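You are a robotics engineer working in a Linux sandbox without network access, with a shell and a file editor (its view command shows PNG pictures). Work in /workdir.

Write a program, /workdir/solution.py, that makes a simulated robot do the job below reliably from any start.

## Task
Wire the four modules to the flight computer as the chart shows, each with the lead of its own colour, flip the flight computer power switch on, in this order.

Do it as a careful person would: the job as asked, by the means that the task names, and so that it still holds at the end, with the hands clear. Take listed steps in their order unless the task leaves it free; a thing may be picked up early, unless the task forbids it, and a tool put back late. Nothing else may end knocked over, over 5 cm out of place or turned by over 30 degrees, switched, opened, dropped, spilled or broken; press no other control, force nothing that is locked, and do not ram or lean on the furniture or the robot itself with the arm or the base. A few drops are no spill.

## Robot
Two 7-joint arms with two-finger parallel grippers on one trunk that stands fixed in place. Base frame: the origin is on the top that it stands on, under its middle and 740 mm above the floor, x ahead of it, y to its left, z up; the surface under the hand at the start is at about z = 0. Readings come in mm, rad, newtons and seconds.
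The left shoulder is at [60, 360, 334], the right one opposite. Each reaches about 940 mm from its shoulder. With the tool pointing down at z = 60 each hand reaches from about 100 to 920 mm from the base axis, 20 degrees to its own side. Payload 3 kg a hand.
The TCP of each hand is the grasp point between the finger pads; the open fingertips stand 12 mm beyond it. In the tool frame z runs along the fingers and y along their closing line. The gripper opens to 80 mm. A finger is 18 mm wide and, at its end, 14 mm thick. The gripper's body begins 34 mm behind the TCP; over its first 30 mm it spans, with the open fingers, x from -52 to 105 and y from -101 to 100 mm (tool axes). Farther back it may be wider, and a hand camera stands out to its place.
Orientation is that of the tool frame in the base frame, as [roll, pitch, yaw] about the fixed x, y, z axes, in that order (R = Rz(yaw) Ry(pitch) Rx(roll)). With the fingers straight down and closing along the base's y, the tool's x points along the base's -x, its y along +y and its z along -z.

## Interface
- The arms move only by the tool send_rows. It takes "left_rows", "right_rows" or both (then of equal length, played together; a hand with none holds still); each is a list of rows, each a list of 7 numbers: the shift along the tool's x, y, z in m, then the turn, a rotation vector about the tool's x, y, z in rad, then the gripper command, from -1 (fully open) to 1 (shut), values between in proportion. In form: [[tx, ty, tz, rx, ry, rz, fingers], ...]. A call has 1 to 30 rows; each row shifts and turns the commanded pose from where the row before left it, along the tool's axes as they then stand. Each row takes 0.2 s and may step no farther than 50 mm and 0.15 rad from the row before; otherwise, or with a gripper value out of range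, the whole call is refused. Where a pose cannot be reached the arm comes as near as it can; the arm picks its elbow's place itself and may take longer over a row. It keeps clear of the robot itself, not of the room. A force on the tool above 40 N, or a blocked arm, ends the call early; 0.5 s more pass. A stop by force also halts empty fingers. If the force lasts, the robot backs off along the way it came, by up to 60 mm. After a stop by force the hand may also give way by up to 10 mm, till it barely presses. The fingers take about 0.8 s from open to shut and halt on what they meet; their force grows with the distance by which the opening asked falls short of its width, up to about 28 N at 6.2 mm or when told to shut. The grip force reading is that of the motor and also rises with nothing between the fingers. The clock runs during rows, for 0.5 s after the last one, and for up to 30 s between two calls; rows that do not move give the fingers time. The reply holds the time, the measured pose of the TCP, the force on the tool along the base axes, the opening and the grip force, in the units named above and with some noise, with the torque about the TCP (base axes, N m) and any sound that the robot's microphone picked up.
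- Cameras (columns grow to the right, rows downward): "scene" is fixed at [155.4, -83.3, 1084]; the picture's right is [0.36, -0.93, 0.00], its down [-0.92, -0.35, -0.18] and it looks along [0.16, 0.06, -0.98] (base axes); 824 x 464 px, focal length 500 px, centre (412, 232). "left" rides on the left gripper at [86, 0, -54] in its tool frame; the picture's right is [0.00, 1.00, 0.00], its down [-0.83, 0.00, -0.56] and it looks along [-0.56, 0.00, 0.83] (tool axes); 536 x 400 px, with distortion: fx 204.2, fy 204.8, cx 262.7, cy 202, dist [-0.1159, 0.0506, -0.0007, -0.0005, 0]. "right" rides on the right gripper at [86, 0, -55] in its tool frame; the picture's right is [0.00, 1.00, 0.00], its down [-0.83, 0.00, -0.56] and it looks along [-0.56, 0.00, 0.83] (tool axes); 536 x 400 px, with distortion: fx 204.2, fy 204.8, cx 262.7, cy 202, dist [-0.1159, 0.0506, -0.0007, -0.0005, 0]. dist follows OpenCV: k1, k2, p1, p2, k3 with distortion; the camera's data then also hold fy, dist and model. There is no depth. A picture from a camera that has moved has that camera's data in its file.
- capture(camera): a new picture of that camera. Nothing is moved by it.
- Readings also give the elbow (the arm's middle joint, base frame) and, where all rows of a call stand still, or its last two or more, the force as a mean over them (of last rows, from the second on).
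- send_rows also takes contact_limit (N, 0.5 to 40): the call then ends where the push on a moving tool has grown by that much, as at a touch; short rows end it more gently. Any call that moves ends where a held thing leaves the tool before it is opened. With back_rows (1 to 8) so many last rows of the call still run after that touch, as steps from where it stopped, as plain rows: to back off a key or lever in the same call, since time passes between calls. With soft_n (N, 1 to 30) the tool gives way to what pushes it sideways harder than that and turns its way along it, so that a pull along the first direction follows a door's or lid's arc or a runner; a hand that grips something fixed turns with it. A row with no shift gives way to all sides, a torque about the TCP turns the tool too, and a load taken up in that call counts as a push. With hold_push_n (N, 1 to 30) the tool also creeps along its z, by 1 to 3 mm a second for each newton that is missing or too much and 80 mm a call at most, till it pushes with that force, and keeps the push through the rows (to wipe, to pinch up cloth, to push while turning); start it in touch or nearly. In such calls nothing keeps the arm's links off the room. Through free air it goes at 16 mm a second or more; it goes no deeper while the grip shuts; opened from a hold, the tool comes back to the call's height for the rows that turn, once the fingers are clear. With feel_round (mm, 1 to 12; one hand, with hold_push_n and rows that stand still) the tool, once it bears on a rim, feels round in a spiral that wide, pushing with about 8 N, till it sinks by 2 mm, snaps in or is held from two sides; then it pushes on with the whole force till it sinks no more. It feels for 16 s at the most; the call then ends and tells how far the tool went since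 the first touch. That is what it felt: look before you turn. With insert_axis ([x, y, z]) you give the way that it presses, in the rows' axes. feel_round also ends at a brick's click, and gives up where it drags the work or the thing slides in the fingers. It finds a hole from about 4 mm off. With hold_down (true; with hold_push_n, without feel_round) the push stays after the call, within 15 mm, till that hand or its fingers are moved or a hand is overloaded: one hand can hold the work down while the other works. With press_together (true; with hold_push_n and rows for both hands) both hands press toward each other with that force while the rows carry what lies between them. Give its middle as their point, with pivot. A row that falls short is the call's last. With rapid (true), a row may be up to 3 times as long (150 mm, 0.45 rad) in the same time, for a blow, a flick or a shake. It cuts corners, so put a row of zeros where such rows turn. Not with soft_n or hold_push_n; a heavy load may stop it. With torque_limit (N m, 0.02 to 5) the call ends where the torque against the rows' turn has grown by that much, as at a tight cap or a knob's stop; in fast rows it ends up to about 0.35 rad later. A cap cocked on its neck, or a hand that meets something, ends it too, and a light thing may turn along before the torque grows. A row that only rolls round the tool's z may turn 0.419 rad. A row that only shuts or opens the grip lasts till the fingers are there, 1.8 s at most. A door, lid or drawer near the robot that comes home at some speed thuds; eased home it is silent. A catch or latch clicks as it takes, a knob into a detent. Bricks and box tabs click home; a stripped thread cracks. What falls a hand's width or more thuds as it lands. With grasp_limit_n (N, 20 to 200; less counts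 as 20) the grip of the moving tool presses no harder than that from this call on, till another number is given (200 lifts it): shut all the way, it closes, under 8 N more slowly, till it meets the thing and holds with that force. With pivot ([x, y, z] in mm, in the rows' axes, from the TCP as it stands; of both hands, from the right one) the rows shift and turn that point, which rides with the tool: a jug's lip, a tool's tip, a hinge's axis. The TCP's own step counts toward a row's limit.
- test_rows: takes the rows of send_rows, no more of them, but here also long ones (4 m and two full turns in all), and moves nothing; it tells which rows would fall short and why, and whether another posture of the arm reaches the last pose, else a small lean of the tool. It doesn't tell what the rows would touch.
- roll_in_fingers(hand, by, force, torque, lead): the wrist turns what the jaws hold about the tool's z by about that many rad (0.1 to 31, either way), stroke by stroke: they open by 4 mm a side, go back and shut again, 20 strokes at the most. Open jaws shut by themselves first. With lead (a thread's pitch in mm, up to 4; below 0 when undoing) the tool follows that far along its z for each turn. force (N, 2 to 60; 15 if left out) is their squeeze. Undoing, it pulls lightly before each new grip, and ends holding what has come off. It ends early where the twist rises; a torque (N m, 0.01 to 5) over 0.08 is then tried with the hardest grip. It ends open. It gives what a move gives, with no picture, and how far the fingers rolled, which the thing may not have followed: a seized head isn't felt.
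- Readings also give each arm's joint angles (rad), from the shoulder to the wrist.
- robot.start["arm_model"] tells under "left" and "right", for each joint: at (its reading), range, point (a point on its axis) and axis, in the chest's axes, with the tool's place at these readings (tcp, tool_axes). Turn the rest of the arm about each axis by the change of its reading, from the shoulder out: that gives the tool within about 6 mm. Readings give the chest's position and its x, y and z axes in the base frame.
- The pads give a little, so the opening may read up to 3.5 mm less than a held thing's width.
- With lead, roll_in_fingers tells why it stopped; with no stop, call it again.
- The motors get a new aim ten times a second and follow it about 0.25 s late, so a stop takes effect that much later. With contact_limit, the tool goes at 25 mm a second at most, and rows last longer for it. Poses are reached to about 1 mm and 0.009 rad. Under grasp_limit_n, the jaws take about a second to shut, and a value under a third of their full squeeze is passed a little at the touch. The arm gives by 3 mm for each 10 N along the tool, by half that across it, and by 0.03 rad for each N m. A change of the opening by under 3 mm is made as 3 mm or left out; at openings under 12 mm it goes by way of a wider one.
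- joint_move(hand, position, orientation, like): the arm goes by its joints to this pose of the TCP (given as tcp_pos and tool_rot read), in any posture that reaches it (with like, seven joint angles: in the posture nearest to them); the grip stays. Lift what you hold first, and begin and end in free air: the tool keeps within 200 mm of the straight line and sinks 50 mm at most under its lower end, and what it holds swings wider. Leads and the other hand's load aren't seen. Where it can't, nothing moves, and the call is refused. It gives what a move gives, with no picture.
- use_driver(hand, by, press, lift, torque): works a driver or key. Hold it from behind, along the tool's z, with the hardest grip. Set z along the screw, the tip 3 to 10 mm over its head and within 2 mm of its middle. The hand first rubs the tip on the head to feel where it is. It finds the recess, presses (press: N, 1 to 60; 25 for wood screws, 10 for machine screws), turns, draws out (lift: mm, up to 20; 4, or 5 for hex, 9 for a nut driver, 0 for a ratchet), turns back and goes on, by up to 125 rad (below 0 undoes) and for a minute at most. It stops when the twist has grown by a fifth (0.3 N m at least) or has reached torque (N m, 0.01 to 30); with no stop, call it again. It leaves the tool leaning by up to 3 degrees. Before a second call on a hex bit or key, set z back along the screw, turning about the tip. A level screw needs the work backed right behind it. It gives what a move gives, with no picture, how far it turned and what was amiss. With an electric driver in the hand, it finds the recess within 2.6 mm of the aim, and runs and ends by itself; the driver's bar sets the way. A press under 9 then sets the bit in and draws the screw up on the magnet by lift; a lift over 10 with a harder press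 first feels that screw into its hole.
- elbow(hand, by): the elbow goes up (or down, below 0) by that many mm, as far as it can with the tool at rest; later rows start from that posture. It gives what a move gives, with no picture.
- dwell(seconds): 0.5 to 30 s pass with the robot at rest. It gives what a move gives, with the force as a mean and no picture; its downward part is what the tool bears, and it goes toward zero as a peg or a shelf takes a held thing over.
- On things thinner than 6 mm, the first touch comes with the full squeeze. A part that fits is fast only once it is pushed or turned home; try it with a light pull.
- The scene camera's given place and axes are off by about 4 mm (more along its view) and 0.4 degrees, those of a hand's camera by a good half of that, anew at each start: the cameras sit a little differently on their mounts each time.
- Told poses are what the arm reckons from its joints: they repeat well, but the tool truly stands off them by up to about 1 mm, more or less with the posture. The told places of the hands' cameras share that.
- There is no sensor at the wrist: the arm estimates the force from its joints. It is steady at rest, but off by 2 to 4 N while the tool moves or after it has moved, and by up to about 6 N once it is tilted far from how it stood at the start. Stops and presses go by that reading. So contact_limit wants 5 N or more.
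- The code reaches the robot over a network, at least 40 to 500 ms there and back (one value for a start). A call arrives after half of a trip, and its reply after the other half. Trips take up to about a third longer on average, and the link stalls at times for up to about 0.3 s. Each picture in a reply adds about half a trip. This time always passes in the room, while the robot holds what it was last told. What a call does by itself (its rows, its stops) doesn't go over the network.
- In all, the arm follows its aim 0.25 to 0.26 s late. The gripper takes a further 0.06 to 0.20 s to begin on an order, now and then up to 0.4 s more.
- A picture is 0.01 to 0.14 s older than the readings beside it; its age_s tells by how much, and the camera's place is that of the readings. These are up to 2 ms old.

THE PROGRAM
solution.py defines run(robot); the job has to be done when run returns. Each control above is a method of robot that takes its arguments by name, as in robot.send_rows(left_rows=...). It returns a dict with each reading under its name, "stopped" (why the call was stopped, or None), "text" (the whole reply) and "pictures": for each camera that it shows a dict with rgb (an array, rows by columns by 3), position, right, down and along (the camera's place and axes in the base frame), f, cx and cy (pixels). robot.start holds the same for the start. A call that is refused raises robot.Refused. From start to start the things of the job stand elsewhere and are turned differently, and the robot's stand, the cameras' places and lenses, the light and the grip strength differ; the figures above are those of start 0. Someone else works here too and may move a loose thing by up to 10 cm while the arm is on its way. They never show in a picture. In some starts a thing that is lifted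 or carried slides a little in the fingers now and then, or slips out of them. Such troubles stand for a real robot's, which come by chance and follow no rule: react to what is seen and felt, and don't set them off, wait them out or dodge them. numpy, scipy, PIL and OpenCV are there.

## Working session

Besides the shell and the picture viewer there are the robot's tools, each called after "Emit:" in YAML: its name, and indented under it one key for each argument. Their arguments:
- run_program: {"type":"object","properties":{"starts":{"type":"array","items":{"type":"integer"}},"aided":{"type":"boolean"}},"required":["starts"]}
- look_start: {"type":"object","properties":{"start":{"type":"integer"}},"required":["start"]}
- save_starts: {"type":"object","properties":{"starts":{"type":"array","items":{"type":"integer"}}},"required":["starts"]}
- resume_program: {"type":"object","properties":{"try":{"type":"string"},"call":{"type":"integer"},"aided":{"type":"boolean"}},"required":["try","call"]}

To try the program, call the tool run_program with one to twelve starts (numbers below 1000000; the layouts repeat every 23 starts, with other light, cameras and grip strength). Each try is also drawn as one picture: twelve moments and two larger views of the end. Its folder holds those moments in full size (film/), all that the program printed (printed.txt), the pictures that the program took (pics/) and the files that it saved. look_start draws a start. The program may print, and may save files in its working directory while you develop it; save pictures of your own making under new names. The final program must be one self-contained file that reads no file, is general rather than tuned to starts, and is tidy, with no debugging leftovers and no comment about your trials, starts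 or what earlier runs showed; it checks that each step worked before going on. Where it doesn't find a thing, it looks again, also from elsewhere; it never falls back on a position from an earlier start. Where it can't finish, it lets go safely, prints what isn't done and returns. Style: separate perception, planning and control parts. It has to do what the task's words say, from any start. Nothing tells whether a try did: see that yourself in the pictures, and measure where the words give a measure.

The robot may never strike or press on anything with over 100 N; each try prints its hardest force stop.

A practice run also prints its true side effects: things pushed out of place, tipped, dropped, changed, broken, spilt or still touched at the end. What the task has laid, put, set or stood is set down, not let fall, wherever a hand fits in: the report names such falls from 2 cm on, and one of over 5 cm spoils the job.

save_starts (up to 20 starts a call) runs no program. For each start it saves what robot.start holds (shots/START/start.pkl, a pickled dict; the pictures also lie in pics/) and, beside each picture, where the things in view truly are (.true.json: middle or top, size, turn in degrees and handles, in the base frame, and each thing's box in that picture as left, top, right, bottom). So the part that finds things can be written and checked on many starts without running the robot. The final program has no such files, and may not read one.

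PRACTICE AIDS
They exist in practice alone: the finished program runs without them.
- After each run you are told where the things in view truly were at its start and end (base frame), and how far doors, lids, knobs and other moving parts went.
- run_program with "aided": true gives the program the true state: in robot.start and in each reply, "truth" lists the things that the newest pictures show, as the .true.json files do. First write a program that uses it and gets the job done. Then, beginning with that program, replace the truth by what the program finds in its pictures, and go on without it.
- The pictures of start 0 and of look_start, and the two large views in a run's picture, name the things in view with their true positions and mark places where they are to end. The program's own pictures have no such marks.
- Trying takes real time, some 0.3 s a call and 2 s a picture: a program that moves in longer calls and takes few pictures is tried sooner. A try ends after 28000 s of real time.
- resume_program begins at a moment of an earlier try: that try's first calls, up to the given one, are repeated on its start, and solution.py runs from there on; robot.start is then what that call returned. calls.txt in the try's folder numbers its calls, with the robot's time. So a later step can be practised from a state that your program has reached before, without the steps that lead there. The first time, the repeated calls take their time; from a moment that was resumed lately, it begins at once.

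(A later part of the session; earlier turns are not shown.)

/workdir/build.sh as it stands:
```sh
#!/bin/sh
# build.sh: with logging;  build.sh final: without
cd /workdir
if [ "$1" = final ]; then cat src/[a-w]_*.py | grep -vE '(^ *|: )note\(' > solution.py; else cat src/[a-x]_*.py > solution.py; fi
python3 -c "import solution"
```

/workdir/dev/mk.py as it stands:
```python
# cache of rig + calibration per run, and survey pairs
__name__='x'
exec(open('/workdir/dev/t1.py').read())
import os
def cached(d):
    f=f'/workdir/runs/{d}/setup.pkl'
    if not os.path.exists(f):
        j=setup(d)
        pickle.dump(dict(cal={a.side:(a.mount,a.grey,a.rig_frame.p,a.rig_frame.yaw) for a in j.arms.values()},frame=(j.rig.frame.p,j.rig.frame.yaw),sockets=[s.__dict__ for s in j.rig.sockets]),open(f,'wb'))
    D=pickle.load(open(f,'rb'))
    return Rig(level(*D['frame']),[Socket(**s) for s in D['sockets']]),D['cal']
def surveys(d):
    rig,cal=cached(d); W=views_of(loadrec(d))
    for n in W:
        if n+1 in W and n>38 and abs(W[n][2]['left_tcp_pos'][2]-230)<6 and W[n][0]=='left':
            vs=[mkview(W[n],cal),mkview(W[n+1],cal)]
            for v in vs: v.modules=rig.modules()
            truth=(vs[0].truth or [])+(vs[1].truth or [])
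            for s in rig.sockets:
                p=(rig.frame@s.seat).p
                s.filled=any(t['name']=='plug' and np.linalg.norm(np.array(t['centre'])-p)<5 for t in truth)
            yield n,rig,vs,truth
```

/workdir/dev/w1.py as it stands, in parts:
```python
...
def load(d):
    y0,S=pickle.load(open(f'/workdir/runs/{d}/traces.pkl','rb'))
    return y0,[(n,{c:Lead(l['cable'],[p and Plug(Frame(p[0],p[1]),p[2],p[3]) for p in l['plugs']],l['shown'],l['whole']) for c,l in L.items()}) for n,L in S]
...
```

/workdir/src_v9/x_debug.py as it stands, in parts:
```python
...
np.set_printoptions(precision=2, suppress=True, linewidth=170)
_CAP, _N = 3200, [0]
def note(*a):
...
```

```bash
cd /workdir && time python3 dev/s2.py '026_*' '027_*' '028_*' 2>&1 | cut -c1-150; python3 - <<'E'
import pickle,numpy as np
np.set_printoptions(precision=2,suppress=True,linewidth=170)
R=pickle.load(open('/workdir/dev/skew.pkl','rb'))
for nm in sorted({r[2] for r in R}):
    N=[r for r in R if r[2]==nm and abs(r[3])<=1.5]
    print(nm.ljust(18),len(N),'yaw',np.percentile([r[6] for r in N],[0,50,100]),'y',np.percentile([r[5][1] for r in N],[0,50,100]),'x',np.percentile([r[5][0] for r in N],[0,50,100]))
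E
```

```text
026_start106 449 the red module true 2.0 [440. 309.  24.] fit [ 0.76 -0.6   0.08] 2.0 1.0
026_start106 464 port E true -3.0 [440. -47.  25.] fit [0.58 1.15 0.17] -0.9 0.67
026_start63 555 port A true 0.0 [441. -20.  24.] fit [ 0.9  -0.7   0.22] -3.0 0.76
026_start65 582 port A true 0.0 [440.  30.  24.] fit [ 1.21 -1.24  0.19] -0.9 0.61
026_start67 534 the yellow module true 0.0 [440.  90.  24.] fit [-0.35  0.38  0.08] -2.5 0.58
026_start69 492 port A true 0.0 [440.  80.  24.] fit [1.27 0.39 0.14] 3.7 0.61
026_start72 641 the yellow module true 0.0 [440. 190.  24.] fit [-0.03  0.38  0.09] -3.3 0.59
026_start74 541 port A true 0.0 [441.  80.  24.] fit [ 1.02 -1.33  0.18] -1.6 0.61
027_start119 567 the yellow module true 3.0 [440. 289.  24.] fit [-0.82 -0.33  0.09] 2.1 0.75
027_start123 431 port A true 0.0 [440.  80.  24.] fit [0.62 0.76 0.18] 2.5 0.63
027_start125 665 the red module true 3.0 [440. 309.  24.] fit [-1.32 -0.81  0.07] 3.0 1.0
027_start126 515 port A true 0.0 [440.  80.  24.] fit [ 1.1  -1.37  0.21] -1.3 0.63
027_start127 425 port A true 0.0 [440.  80.  24.] fit [ 0.4  -1.54  0.17] -1.4 0.57
027_start128 443 port F true 0.0 [440. -80.  25.] fit [0.82 0.4  0.11] -3.0 0.67
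027_start133 433 the yellow module true 2.0 [440. 189.  25.] fit [-1.05  0.02  0.09] 0.4 0.54
027_start135 543 port A true 0.0 [440. 130.  24.] fit [ 1.08 -1.74  0.18] -3.1 0.63
027_start135 547 port E true 0.0 [440.   2.  24.] fit [0.48 1.42 0.11] 2.8 0.61
027_start135 554 port F true 0.0 [440. -30.  25.] fit [0.66 0.03 0.09] -2.6 0.72
027_start137 560 port E true 0.0 [440.  52.  24.] fit [0.97 0.58 0.13] 2.5 0.63
028_start144 486 port E true -2.0 [440. -47.  25.] fit [0.5  1.38 0.2 ] -0.9 0.65
028_start145 620 port A true 0.0 [440. 130.  25.] fit [ 0.97 -1.23  0.19] -1.4 0.65
028_start149 707 port A true 0.0 [440.  80.  24.] fit [ 1.34 -1.32  0.18] -1.5 0.63
028_start158 473 the yellow module true 0.0 [440. 240.  24.] fit [-0.82  0.27  0.09] -2.9 0.67
028_start191 531 port A true 0.0 [440. 130.  25.] fit [ 0.94 -1.22  0.16] -2.9 0.67
028_start191 542 port F true 0.0 [440. -30.  25.] fit [0.27 0.01 0.11] -2.6 0.7
282 normal: yaw [-3.29 -2.16 -0.16  1.92  3.73] y [-1.74 -0.99  0.02  0.77  1.42] x [-1.68 -0.61  0.75  1.28  1.69]
port A             35 yaw [-3.12 -1.32  3.73] y [-1.74 -0.86  0.77] x [0.21 1.02 1.69]
port C             35 yaw [-1.37  0.1   1.36] y [-0.64 -0.1   0.47] x [0.21 0.87 1.43]
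port E             33 yaw [-2.38  1.2   2.84] y [-1.14  0.65  1.42] x [0.14 0.9  1.38]
port F             35 yaw [-2.96 -0.87  1.37] y [-0.52  0.24  0.89] x [-0.74  0.81  1.51]
the blue module    36 yaw [-2.44 -0.72  0.86] y [-0.17  0.32  0.72] x [-1.68  0.6   1.38]
the green module   35 yaw [-1.33  0.54  2.35] y [-0.55 -0.13  0.5 ] x [-0.69  0.89  1.48]
the red module     34 yaw [-1.99  0.19  1.66] y [-0.55 -0.1   0.49] x [-0.46  0.57  1.45]
the yellow module  39 yaw [-3.29 -0.59  1.31] y [-0.8   0.06  0.57] x [-1.05 -0.29  0.53]
real	0m55.599s
user	0m54.535s
sys	0m1.654s
```

```bash
cd /workdir && cat runs/030_start1003/printed.txt; python3 - <<'E'
import glob,json,numpy as np
L=[l.split() for l in open('/workdir/runs/030_start1003/calls.txt')]
s=''
for l in L:
    if l[3]=='test_rows': s+=f'\n{l[0]}@{l[1]} '
    else: s+={'send_rows':'s','capture':'C','joint_move':'J'}.get(l[3],'?')
print(s)
print(open('/workdir/runs/030_start1003/calls.txt').read()[:200])
for f in sorted(glob.glob('/workdir/runs/030_start1003/pics/*.json')):
    j=json.load(open(f))
    if j['position'][2]<200: print(f[-14:-5].strip('/'),np.round(j['position']).astype(int).tolist(),end='; ')
E
```

```text
Looking again, as the right arm was stopped on its way.
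Looking again, as the right arm was stopped on its way.
Looking again, as the right arm was stopped on its way.
Looking again, as the right arm was stopped on its way.
Looking again, as the right arm was stopped on its way.
Looking again, as the right arm was stopped on its way.
Looking again, as the plug does not lie free where it was seen.
Looking again, as the plug does not lie free where it was seen.
Looking again, as the plug does not lie free where it was seen.
Looking again, as the plug does not lie free where it was seen.
Done: all is wired and the power is on.
sssCCssCsCsCsCsCsCsCsCssCsCsCsCsCsCsCssCCsCCs
46@64.0 sCsCsssssssssssssssCCsCCs
72@100.9 ssCsCssssssssssssssCCsCCs
98@148.5 sCsCssssssssssssssCCsCCs
123@192.0 sCsCsssssssssssssCCsCCs
147@230.0 sCsssssCCsCCs
161@250.3 sCsssssCCsCCsCCs
178@273.0 sCsssssCCsCCsCCs
195@297.2 sCsCssssssssssssCCsCCs
218@330.1 sCsCsssssssssssssssCCsCCs
244@367.2 sCsssssCCsCCsJ
259@388.0 sCsCssssssssssssCCsCCs
282@422.4 sCsssssCCsCCs
296@442.2 sCsssssCCsCCsCCs
313@466.8 
314@466.8 sCsssssssssssssJsCCsCCs
338@508.4 sCsCsssssCsssssssCCsCCs
362@549.4 sCsCssssssssCssssssssssCCsCCs
392@596.3 sCsssssssssssssJsCCsCCs
416@635.4 sCssssssssssssssCCsCCsJ
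440@675.6 sCsCssssssssCssssssssssCCsCCs
470@720.6 sCsssCCsCCs
482@735.8 sCssssssssssssCCsCCs
503@767.8 sCsssCCsCCs
515@787.0 ssCssssssssssssssCCsCCs
539@821.7 sCsssCCsCCsJ
552@842.8 ssCsssssssssssssCCsCCs
575@876.8 sCsssCCsCCs
587@896.7 sCsssssssssssssJsCCsCCs
611@933.8 sCssssssssssssCCsCCsJ
633@968.1 sCsCssssssCssssssssCCsCCs
659@1019.0 sCsCssssssCssssssssJsCCsCCsJ
688@1069.2 sCsCssssssssCssssssssCCsCCs
716@1130.2 ssCsCssssssssCssssssssssCCsCCs
747@1181.5 sCsssssssssssssJsCCsCCs
771@1216.9 sCssssssssssssssCCsCCs
794@1250.4 sCsCssssCssssssssJsCCssCsCsCsCssCsCsCsCssCsCsCsssssCsCsCs
1 1.0 s send_rows
2 2.3 s send_rows
3 3.7 s send_rows
4 3.7 s capture
5 3.9 s capture
6 11.7 s send_rows
7 14.8 s send_rows
8 14.9 s capture
9 16.7 s send_rows
10 16.8 s capture
11 18.8 s send_rows
12
012_left [368, 65, 179]; 016_left [367, -65, 180]; 021_left [321, -1, 159]; 024_left [318, 250, 195]; 032_right [368, -65, 178]; 037_right [369, 65, 180]; 042_right [322, -1, 158]; 044_right [318, -250, 195]; 058_left [300, 182, 136]; 060_left [311, 185, 125]; 091_right [303, 199, 137]; 093_right [299, 197, 102]; 122_left [323, -191, 134]; 124_left [311, -199, 78]; 151_right [270, -288, 136]; 153_right [279, -292, 124]; 178_right [310, -248, 136]; 193_right [295, -276, 136]; 212_right [282, -278, 137]; 230_right [314, -465, 137]; 233_right [326, -469, 125]; 255_right [254, -469, 138]; 257_right [262, -478, 125]; 283_right [310, -252, 137]; 299_right [274, -84, 135]; 301_right [266, -86, 101]; 324_right [299, -279, 137]; 339_right [310, -252, 137]; 358_right [222, -270, 136]; 383_right [323, 69, 134]; 385_right [311, 69, 90]; 392_right [283, -50, 128]; 409_right [295, 192, 134]; 411_right [286, 177, 78]; 420_right [282, 308, 128]; 440_right [276, -347, 137]; 466_left [245, -295, 138]; 491_left [259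, -116, 140]; 493_left [249, -116, 102]; 502_left [281, 15, 128]; 522_right [266, -189, 136]; 534_left [226, -139, 136]; 556_left [271, -208, 138]; 570_left [240, -156, 137]; 594_left [281, -225, 135]; 608_left [252, -173, 137]; 631_left [282, -243, 138]; 643_left [260, -187, 136]; 668_left [254, -147, 138]; 691_right [130, 134, 138]; 693_right [127, 138, 102]; 700_right [282, -191, 127]; 718_right [277, 57, 137]; 720_right [278, 52, 100]; 727_right [283, -81, 129]; 748_left [288, -368, 137]; 750_left [269, -375, 78]; 759_left [283, 190, 127]; 778_left [239, -91, 137]; 780_left [234, -83, 102]; 789_left [281, 79, 127]; 808_left [302, -204, 137]; 833_left [264, -176, 136]; 856_left [250, -169, 136]; 858_left [238, -156, 78]; 864_left [281, -310, 128]; 
```

```bash
cd /workdir && python3 - <<'E'
import cv2,numpy as np,glob,json
d='030_start1003'; out=[]
for n in (178,193,212,283,324,339,522,556,594,631):
    f=glob.glob(f'runs/{d}/pics/{n}_*.png')[0]; j=json.load(open(f[:-4]+'.json'))
    im=np.ascontiguousarray(cv2.imread(f)[::-1,::-1]); cv2.putText(im,f[-13:]+' yaw %.0f'%np.degrees(np.arctan2(-j['right'][0],j['right'][1])),(3,12),0,0.5,(255,0,255)); out.append(im)
fs=sorted(glob.glob(f'runs/{d}/pics/*right.png'))
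for n in (172,518):
    f=[f for f in fs if int(f.split('/')[-1][:3])<=n][-1]; im=np.ascontiguousarray(cv2.imread(f)[::-1,::-1]); cv2.putText(im,f[-13:],(3,12),0,0.5,(255,0,255)); out.append(im)
cv2.imwrite('v/a.png',np.vstack([np.hstack(out[k:k+3]) for k in range(0,12,3)]))
E
sed -n '147,155p;161,167p;178,184p;244,250p;282,288p;296,302p' runs/030_start1003/calls.txt | tr '\n' ';'
```

```text
147 230.0 s test_rows;148 232.6 s send_rows;149 232.6 s capture;150 235.1 s send_rows;151 236.6 s send_rows;152 238.1 s send_rows;153 240.3 s send_rows;154 242.7 s send_rows;155 242.8 s capture;161 250.3 s test_rows;162 252.8 s send_rows;163 252.9 s capture;164 255.2 s send_rows;165 256.6 s send_rows;166 258.1 s send_rows;167 260.4 s send_rows;178 273.0 s test_rows;179 275.8 s send_rows;180 275.9 s capture;181 278.2 s send_rows;182 279.9 s send_rows;183 281.7 s send_rows;184 284.6 s send_rows;244 367.2 s test_rows;245 369.8 s send_rows;246 369.9 s capture;247 372.2 s send_rows;248 373.4 s send_rows;249 375.0 s send_rows;250 377.1 s send_rows;282 422.4 s test_rows;283 424.9 s send_rows;284 425.0 s capture;285 427.3 s send_rows;286 428.8 s send_rows;287 430.5 s send_rows;288 432.7 s send_rows;296 442.2 s test_rows;297 444.8 s send_rows;298 444.9 s capture;299 447.2 s send_rows;300 448.7 s send_rows;301 451.0 s send_rows;302 453.3 s send_rows;
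```

View /workdir/v/a.png

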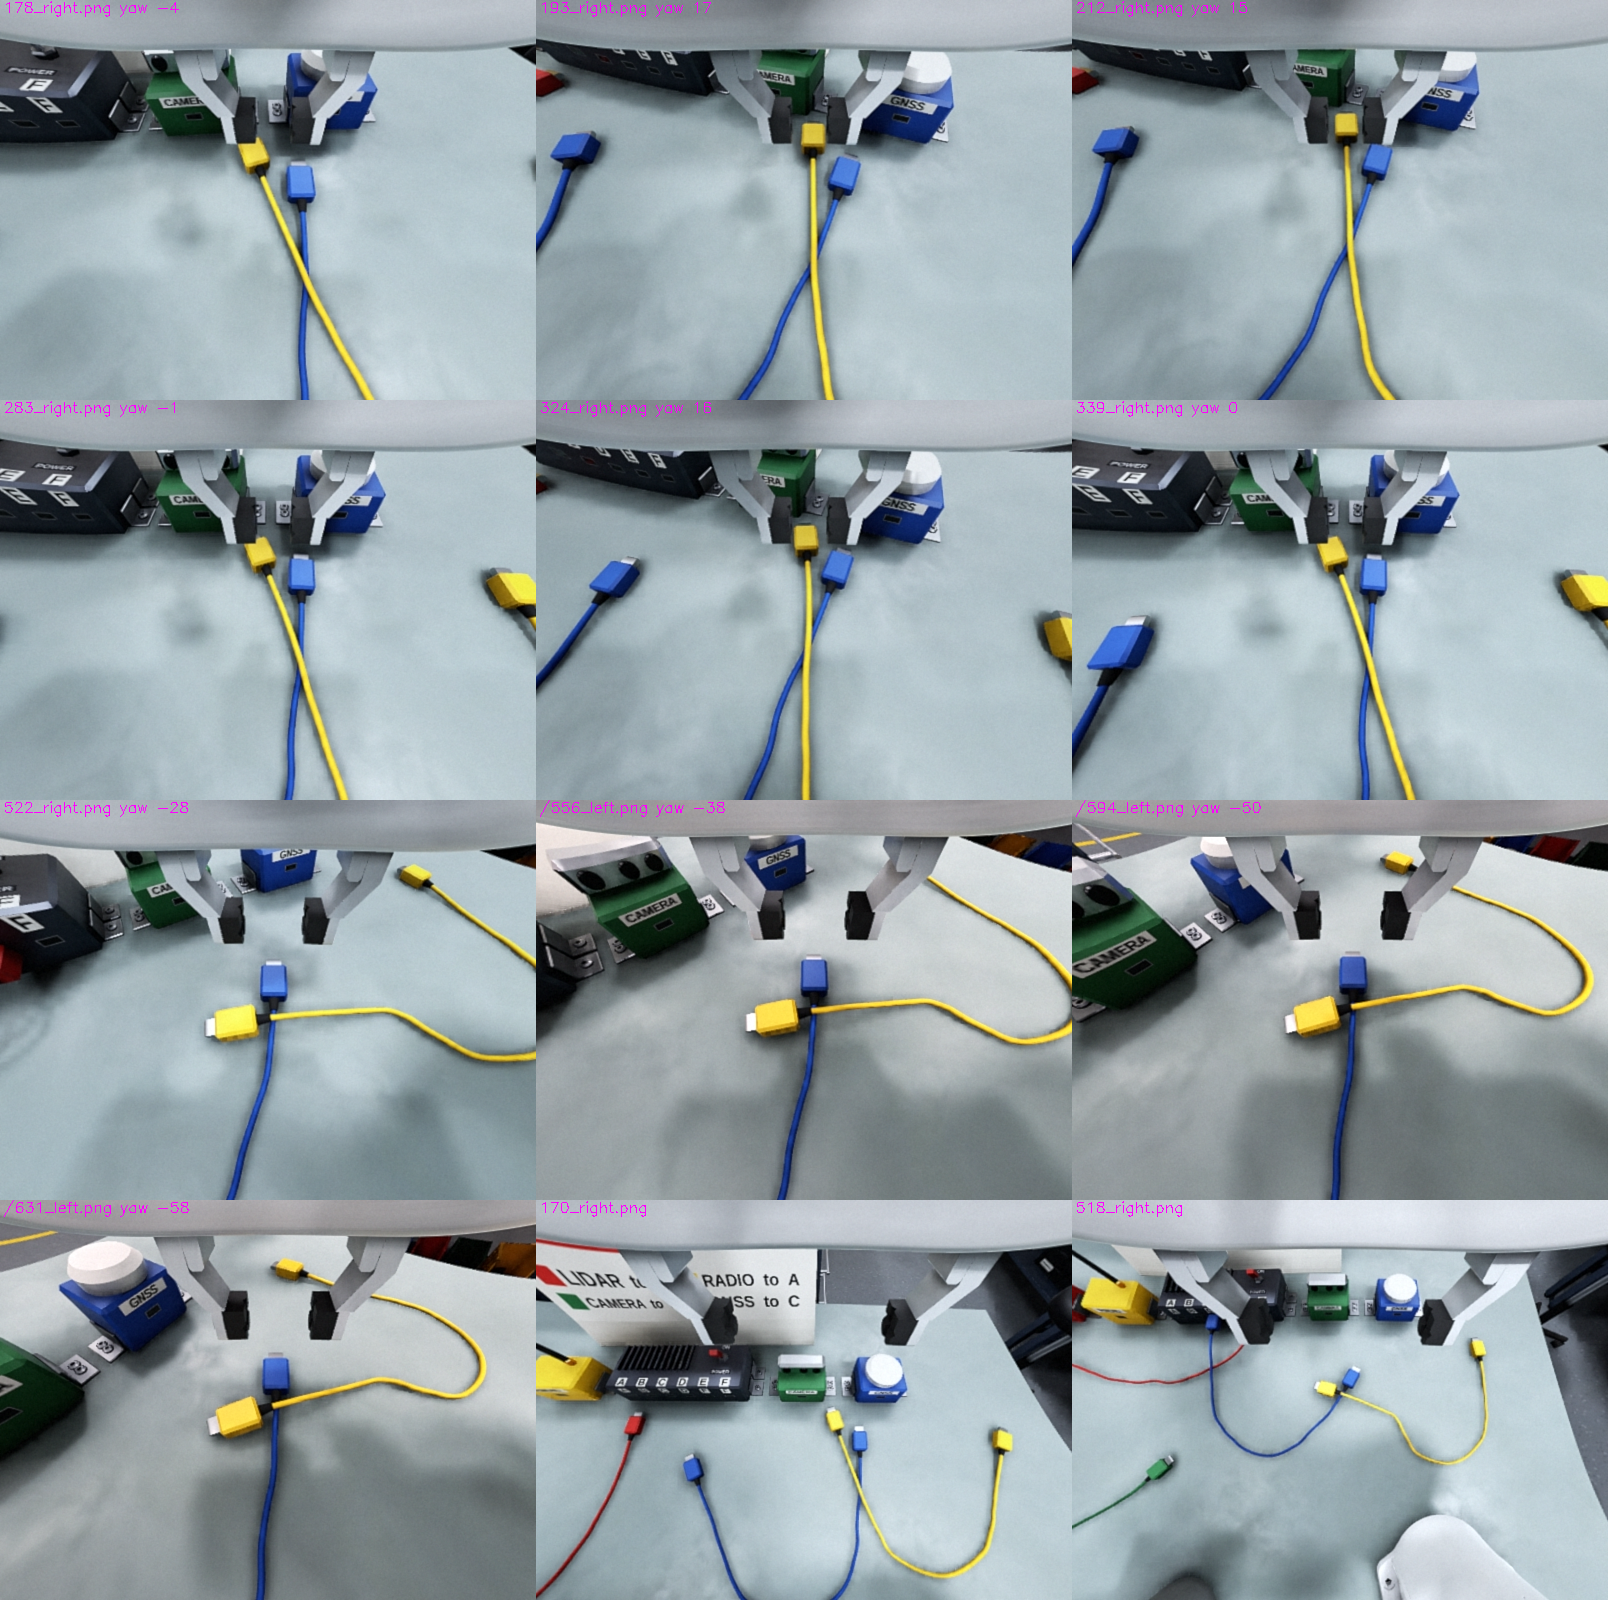

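```bash
cd /workdir && cp solution.py /workdir/dev/final_v9.py && ./build.sh
```

```text
(no output)
```

Emit:
run_program:
  starts: [1003,1011,1019,1021]
  aided: true

```text
start 1003: the program ran to its end; ended at 773 s after 480 calls; force stops 0; side effects: none; picture: runs/031_start1003/film.png
truly, at the start (base frame, mm): data lead middle [275.0, 117.0, 4.0]; plug middle [384.0, 193.0, 7.0], turned -84.0 degrees; plug middle [410.0, 72.0, 7.0], turned -84.0 degrees; data lead middle [285.0, -207.0, 4.0]; plug middle [420.0, -235.0, 7.0], turned -125.0 degrees; plug middle [342.0, -332.0, 7.0], turned -130.0 degrees; data lead middle [250.0, 246.0, 4.0]; plug middle [338.0, 359.0, 7.0], turned -63.0 degrees; plug middle [379.0, 244.0, 7.0], turned -59.0 degrees; data lead middle [270.0, -154.0, 3.0]; plug middle [347.0, -39.0, 7.0], turned -62.0 degrees; plug middle [407.0, -149.0, 7.0], turned -61.0 degrees; flight computer power switch middle [497.0, -70.0, 72.0], turned to -0.0 degrees (shut 0.0, open 50.0); wiring chart middle [624.0, 0.0, 171.0], turned -90.0 degrees; brushless motor middle [764.0, 262.0, 178.0], turned 70.0 degrees; servo middle [880.0, 260.0, 179.0], turned 10.0 degrees
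truly, at the end (base frame, mm): data lead middle [362.0, 131.0, 9.0]; plug middle [440.0, 310.0, 24.0], turned -90.0 degrees; plug middle [440.0, -48.0, 24.0], turned -90.0 degrees; data lead middle [318.0, 130.0, 10.0]; plug middle [441.0, 190.0, 24.0], turned -90.0 degrees; plug middle [440.0, 80.0, 25.0], turned -90.0 degrees; data lead middle [318.0, -133.0, 10.0]; plug middle [440.0, -80.0, 25.0], turned -90.0 degrees; plug middle [440.0, -190.0, 24.0], turned -90.0 degrees; data lead middle [349.0, -145.0, 10.0]; plug middle [440.0, 16.0, 24.0], turned -90.0 degrees; plug middle [440.0, -310.0, 24.0], turned -90.0 degrees; flight computer power switch middle [513.0, -70.0, 72.0], turned to 49.9 degrees (shut 0.0, open 50.0)
truly, parts that move: flight computer power switch turns from 0 (shut) to 50 (open) degrees: -0 at the start, -0 to 49.9 on the way, 49.9 at the end
Done: all is wired and the power is on.

start 1011: the program ran to its end; ended at 943 s after 555 calls; force stops 0; side effects: none; picture: runs/031_start1011/film.png
truly, at the start (base frame, mm): data lead middle [244.0, 119.0, 3.0]; plug middle [382.0, 126.0, 7.0], turned -114.0 degrees; plug middle [332.0, 13.0, 7.0], turned -114.0 degrees; data lead middle [153.0, -181.0, 3.0]; plug middle [275.0, -118.0, 7.0], turned -90.0 degrees; plug middle [276.0, -242.0, 7.0], turned -90.0 degrees; data lead middle [356.0, 250.0, 3.0]; plug middle [461.0, 339.0, 7.0], turned -76.0 degrees; plug middle [490.0, 219.0, 7.0], turned -76.0 degrees; data lead middle [230.0, 23.0, 4.0]; plug middle [359.0, 70.0, 7.0], turned -96.0 degrees; plug middle [345.0, -53.0, 7.0], turned -96.0 degrees; flight computer power switch middle [497.0, 30.0, 72.0], turned to -0.0 degrees (shut 0.0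, open 50.0); wiring chart middle [624.0, 100.0, 171.0], turned -90.0 degrees; brushless motor middle [764.0, 362.0, 178.0], turned 70.0 degrees; brushless motor middle [756.0, 282.0, 178.0], turned 110.0 degrees
truly, at the end (base frame, mm): data lead middle [363.0, 230.0, 9.0]; plug middle [441.0, 410.0, 24.0], turned -90.0 degrees; plug middle [440.0, 52.0, 25.0], turned -90.0 degrees; data lead middle [319.0, 226.0, 9.0]; plug middle [440.0, 290.0, 24.0], turned -90.0 degrees; plug middle [440.0, 180.0, 24.0], turned -90.0 degrees; data lead middle [318.0, -37.0, 11.0]; plug middle [440.0, 20.0, 25.0], turned -90.0 degrees; plug middle [440.0, -90.0, 24.0], turned -90.0 degrees; data lead middle [348.0, -47.0, 10.0]; plug middle [440.0, 116.0, 24.0], turned -90.0 degrees; plug middle [440.0, -210.0, 24.0], turned -90.0 degrees; flight computer power switch middle [513.0, 30.0, 72.0], turned to 49.9 degrees (shut 0.0, open 50.0)
truly, parts that move: flight computer power switch turns from 0 (shut) to 50 (open) degrees: -0 at the start, -0 to 49.9 on the way, 49.9 at the end
Looking again, as the plug does not lie free where it was seen.
Done: all is wired and the power is on.

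start 1019: the program ran to its end; ended at 962 s after 566 calls; force stops 0; side effects: none; picture: runs/031_start1019/film.png
truly, at the start (base frame, mm): data lead middle [211.0, 156.0, 5.0]; plug middle [337.0, 211.0, 7.0], turned -93.0 degrees; plug middle [331.0, 87.0, 7.0], turned -91.0 degrees; data lead middle [256.0, -223.0, 3.0]; plug middle [386.0, -178.0, 7.0], turned -98.0 degrees; plug middle [369.0, -301.0, 7.0], turned -98.0 degrees; data lead middle [268.0, 203.0, 3.0]; plug middle [372.0, 311.0, 7.0], turned -68.0 degrees; plug middle [387.0, 192.0, 7.0], turned -61.0 degrees; data lead middle [289.0, 69.0, 3.0]; plug middle [427.0, 63.0, 7.0], turned -117.0 degrees; plug middle [366.0, -44.0, 7.0], turned -120.0 degrees; flight computer power switch middle [497.0, -20.0, 72.0], turned to -0.0 degrees (shut 0.0, open 50.0); brushless motor middle [764.0, 312.0, 178.0], turned 70.0 degrees; propeller middle [880.0, -160.0, 168.0], turned -2.0 degrees; brushless motor middle [756.0, 232.0, 178.0], turned 110.0 degrees
truly, at the end (base frame, mm): data lead middle [363.0, 180.0, 9.0]; plug middle [440.0, 360.0, 24.0], turned -90.0 degrees; plug middle [440.0, 2.0, 24.0], turned -90.0 degrees; data lead middle [319.0, 176.0, 9.0]; plug middle [440.0, 240.0, 24.0], turned -90.0 degrees; plug middle [441.0, 130.0, 24.0], turned -90.0 degrees; data lead middle [318.0, -89.0, 11.0]; plug middle [440.0, -30.0, 25.0], turned -90.0 degrees; plug middle [440.0, -140.0, 24.0], turned -90.0 degrees; data lead middle [349.0, -96.0, 10.0]; plug middle [440.0, 66.0, 24.0], turned -90.0 degrees; plug middle [441.0, -260.0, 24.0], turned -90.0 degrees; flight computer power switch middle [513.0, -20.0, 72.0], turned to 49.9 degrees (shut 0.0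, open 50.0)
truly, parts that move: flight computer power switch turns from 0 (shut) to 50 (open) degrees: -0 at the start, -0 to 49.9 on the way, 49.9 at the end
Looking again, as the plug does not lie free where it was seen.
Done: all is wired and the power is on.

start 1021: the program ran to its end; ended at 1014 s after 594 calls; force stops 0; side effects: none; picture: runs/031_start1021/film.png
truly, at the start (base frame, mm): data lead middle [196.0, 164.0, 3.0]; plug middle [316.0, 230.0, 7.0], turned -88.0 degrees; plug middle [321.0, 106.0, 7.0], turned -88.0 degrees; plug middle [279.0, -115.0, 7.0], turned -89.0 degrees; data lead middle [299.0, 380.0, 3.0]; plug middle [422.0, 440.0, 7.0], turned -91.0 degrees; plug middle [421.0, 316.0, 7.0], turned -91.0 degrees; data lead middle [243.0, -52.0, 3.0]; plug middle [340.0, 36.0, 7.0], turned -70.0 degrees; plug middle [383.0, -81.0, 7.0], turned -70.0 degrees; flight computer power switch middle [497.0, 30.0, 72.0], turned to -0.0 degrees (shut 0.0, open 50.0); wiring chart middle [624.0, 100.0, 171.0], turned -90.0 degrees; brushless motor middle [764.0, 362.0, 178.0], turned 70.0 degrees; brushless motor middle [756.0, 282.0, 178.0], turned 110.0 degrees; servo middle [870.0, 290.0, 179.0], turned -8.0 degrees; sanding stick middle [845.0, 205.0, 167.0], turned 3.0 degrees
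truly, at the end (base frame, mm): data lead middle [363.0, 230.0, 9.0]; plug middle [440.0, 410.0, 24.0], turned -90.0 degrees; plug middle [440.0, 52.0, 24.0], turned -90.0 degrees; data lead middle [318.0, 232.0, 10.0]; plug middle [440.0, 290.0, 24.0], turned -90.0 degrees; plug middle [440.0, 180.0, 24.0], turned -90.0 degrees; data lead middle [323.0, -21.0, 11.0]; plug middle [440.0, 20.0, 25.0], turned -90.0 degrees; plug middle [440.0, -90.0, 24.0], turned -90.0 degrees; data lead middle [349.0, -44.0, 10.0]; plug middle [440.0, 116.0, 24.0], turned -90.0 degrees; plug middle [440.0, -210.0, 24.0], turned -90.0 degrees; flight computer power switch middle [513.0, 30.0, 72.0], turned to 49.9 degrees (shut 0.0, open 50.0)
truly, parts that move: flight computer power switch turns from 0 (shut) to 50 (open) degrees: -0 at the start, -0 to 49.9 on the way, 49.9 at the end
Looking again, as the plug does not lie free where it was seen.
Looking again, as the plug does not lie free where it was seen.
Done: all is wired and the power is on.
```

```bash
cd /workdir && cat > solution.py <<'E'
def run(robot):
    print('\n'.join(l for l in robot.start['text'].splitlines() if not l.startswith(('left_', 'chest'))))
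    r = robot.capture(camera='right')
E
```

```text
(no output)
```

Emit:
resume_program:
  try: "030_start1003"
  call: 150

```text
start 1003: the program ran to its end; ended at 235 s after 1 calls; force stops 0; side effects: none; picture: runs/032_start1003/film.png
truly, at the start (base frame, mm): data lead middle [275.0, 117.0, 4.0]; plug middle [384.0, 193.0, 7.0], turned -84.0 degrees; plug middle [410.0, 72.0, 7.0], turned -84.0 degrees; data lead middle [285.0, -207.0, 4.0]; plug middle [420.0, -235.0, 7.0], turned -125.0 degrees; plug middle [342.0, -332.0, 7.0], turned -130.0 degrees; data lead middle [250.0, 246.0, 4.0]; plug middle [338.0, 359.0, 7.0], turned -63.0 degrees; plug middle [379.0, 244.0, 7.0], turned -59.0 degrees; data lead middle [270.0, -154.0, 3.0]; plug middle [347.0, -39.0, 7.0], turned -62.0 degrees; plug middle [407.0, -149.0, 7.0], turned -61.0 degrees; flight computer power switch middle [497.0, -70.0, 72.0], turned to -0.0 degrees (shut 0.0, open 50.0); wiring chart middle [624.0, 0.0, 171.0], turned -90.0 degrees; brushless motor middle [764.0, 262.0, 178.0], turned 70.0 degrees; servo middle [880.0, 260.0, 179.0], turned 10.0 degrees
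truly, at the end (base frame, mm): data lead middle [262.0, 149.0, 3.0]; plug middle [343.0, 276.0, 7.0], turned -71.0 degrees; plug middle [410.0, 72.0, 7.0], turned -89.0 degrees; data lead middle [295.0, -359.0, 4.0]; plug middle [422.0, -240.0, 7.0], turned -74.0 degrees; data lead middle [173.0, 245.0, 3.0]; plug middle [337.0, 359.0, 7.0], turned -62.0 degrees; plug middle [192.0, 73.0, 7.0], turned -135.0 degrees; data lead middle [257.0, -181.0, 3.0]; plug middle [347.0, -39.0, 7.0], turned -61.0 degrees; plug middle [391.0, -275.0, 7.0], turned -93.0 degrees; flight computer power switch middle [497.0, -70.0, 72.0], turned to -0.0 degrees (shut 0.0, open 50.0); wiring chart middle [624.0, 0.0, 171.0], turned -90.0 degrees
truly, parts that move: flight computer power switch turns from 0 (shut) to 50 (open) degrees: -0 at the start, -0 to -0 on the way, -0 at the end
time_s: 235.1
right_tcp_pos: [387.3, -252.4, 33.2]
right_tool_rot: [3.14, 0.0, 3.082]
right_ft_force: [1.4, -1.6, 0.8]
right_wrist_torque: [0.46, 0.01, -0.03]
right_grip_width: 17.9
right_gripper_force: 0.2
right_joint angles: [0.302, 0.248, 0.009, 2.85, -0.026, 0.044, 0.396]
right_elbow: [210.1, -312.9, 619.9]
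right joints allow a turn about the tool's z of: [2.443, -4.887]
```

Emit:
resume_program:
  try: "030_start1003"
  call: 151

```text
start 1003: the program ran to its end; ended at 237 s after 1 calls; force stops 0; side effects: rig blue plug c is still touched; picture: runs/033_start1003/film.png
truly, at the start (base frame, mm): data lead middle [275.0, 117.0, 4.0]; plug middle [384.0, 193.0, 7.0], turned -84.0 degrees; plug middle [410.0, 72.0, 7.0], turned -84.0 degrees; data lead middle [285.0, -207.0, 4.0]; plug middle [420.0, -235.0, 7.0], turned -125.0 degrees; plug middle [342.0, -332.0, 7.0], turned -130.0 degrees; data lead middle [250.0, 246.0, 4.0]; plug middle [338.0, 359.0, 7.0], turned -63.0 degrees; plug middle [379.0, 244.0, 7.0], turned -59.0 degrees; data lead middle [270.0, -154.0, 3.0]; plug middle [347.0, -39.0, 7.0], turned -62.0 degrees; plug middle [407.0, -149.0, 7.0], turned -61.0 degrees; flight computer power switch middle [497.0, -70.0, 72.0], turned to -0.0 degrees (shut 0.0, open 50.0); wiring chart middle [624.0, 0.0, 171.0], turned -90.0 degrees; brushless motor middle [764.0, 262.0, 178.0], turned 70.0 degrees; servo middle [880.0, 260.0, 179.0], turned 10.0 degrees
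truly, at the end (base frame, mm): data lead middle [262.0, 149.0, 3.0]; plug middle [343.0, 276.0, 7.0], turned -71.0 degrees; plug middle [410.0, 72.0, 7.0], turned -89.0 degrees; data lead middle [295.0, -359.0, 4.0]; plug middle [422.0, -240.0, 7.0], turned -74.0 degrees; data lead middle [173.0, 245.0, 3.0]; plug middle [337.0, 359.0, 7.0], turned -62.0 degrees; data lead middle [257.0, -181.0, 3.0]; plug middle [347.0, -39.0, 7.0], turned -61.0 degrees; plug middle [391.0, -275.0, 7.0], turned -93.0 degrees; wiring chart middle [624.0, 0.0, 171.0], turned -90.0 degrees
truly, parts that move: flight computer power switch turns from 0 (shut) to 50 (open) degrees: -0 at the start, -0 to -0 on the way, -0 at the end
time_s: 236.6
right_tcp_pos: [388.4, -252.4, 26.4]
right_tool_rot: [-3.142, 0.0, 3.081]
right_ft_force: [-0.8, -0.8, 1.0]
right_wrist_torque: [0.26, -0.23, -0.03]
right_grip_width: 17.9
right_gripper_force: 0.2
right_joint angles: [0.307, 0.278, 0.002, 2.84, -0.026, 0.023, 0.398]
right_elbow: [218.1, -309.9, 614.9]
right joints allow a turn about the tool's z of: [2.618, -4.887]
stopped in row 5 (right hand): the force on the tool changed by as much as was asked; the commanded pose now lies on the row's line, as far along as the tool got
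```

```bash
cd /workdir && ./build.sh && sed -i 's/^_CAP, _N = 3200/_CAP, _N = 400/' solution.py && grep -n "^_CAP" solution.py
```

```text
1885:_CAP, _N = 400, [0]
```

Emit:
resume_program:
  try: "030_start1003"
  call: 146
  aided: true

```text
start 1003: the program ran to its end; ended at 400 s after 123 calls; force stops 0; side effects: rig yellow lead is still touched; picture: runs/034_start1003/film.png
truly, at the start (base frame, mm): data lead middle [275.0, 117.0, 4.0]; plug middle [384.0, 193.0, 7.0], turned -84.0 degrees; plug middle [410.0, 72.0, 7.0], turned -84.0 degrees; data lead middle [285.0, -207.0, 4.0]; plug middle [420.0, -235.0, 7.0], turned -125.0 degrees; plug middle [342.0, -332.0, 7.0], turned -130.0 degrees; data lead middle [250.0, 246.0, 4.0]; plug middle [338.0, 359.0, 7.0], turned -63.0 degrees; plug middle [379.0, 244.0, 7.0], turned -59.0 degrees; data lead middle [270.0, -154.0, 3.0]; plug middle [347.0, -39.0, 7.0], turned -62.0 degrees; plug middle [407.0, -149.0, 7.0], turned -61.0 degrees; flight computer power switch middle [497.0, -70.0, 72.0], turned to -0.0 degrees (shut 0.0, open 50.0); wiring chart middle [624.0, 0.0, 171.0], turned -90.0 degrees; brushless motor middle [764.0, 262.0, 178.0], turned 70.0 degrees; servo middle [880.0, 260.0, 179.0], turned 10.0 degrees
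truly, at the end (base frame, mm): data lead middle [262.0, 149.0, 3.0]; plug middle [343.0, 276.0, 7.0], turned -71.0 degrees; plug middle [410.0, 72.0, 7.0], turned -89.0 degrees; data lead middle [272.0, -351.0, 4.0]; plug middle [422.0, -242.0, 7.0], turned -68.0 degrees; data lead middle [173.0, 245.0, 3.0]; plug middle [337.0, 359.0, 7.0], turned -62.0 degrees; plug middle [192.0, 73.0, 7.0], turned -135.0 degrees; data lead middle [257.0, -181.0, 3.0]; plug middle [347.0, -39.0, 7.0], turned -61.0 degrees; plug middle [391.0, -276.0, 7.0], turned -93.0 degrees; wiring chart middle [624.0, 0.0, 171.0], turned -90.0 degrees
truly, parts that move: flight computer power switch turns from 0 (shut) to 50 (open) degrees: -0 at the start, -0 to -0 on the way, -0 at the end
Looking again, as the right arm was stopped on its way.
Looking again, as the right arm was stopped on its way.
Looking again, as the right arm was stopped on its way.
CRASH in play
    self.reply = self.robot.send_rows(**{f'{self.side}_rows': rows[first:first + 30]}, **options)
                 ~~~~~~~~~~~~~~~~~~~~^^^^^^^^^^^^^^^^^^^^^^^^^^^^^^^^^^^^^^^^^^^^^^^^^^^^^^^^^^^^
  File "solution.py", line 1909, in call
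    if (r.get('time_s') or 0) > _CAP: raise SystemExit('time cap')
                                      ^^^^^^^^^^^^^^^^^^^^^^^^^^^^
SystemExit: time cap
```

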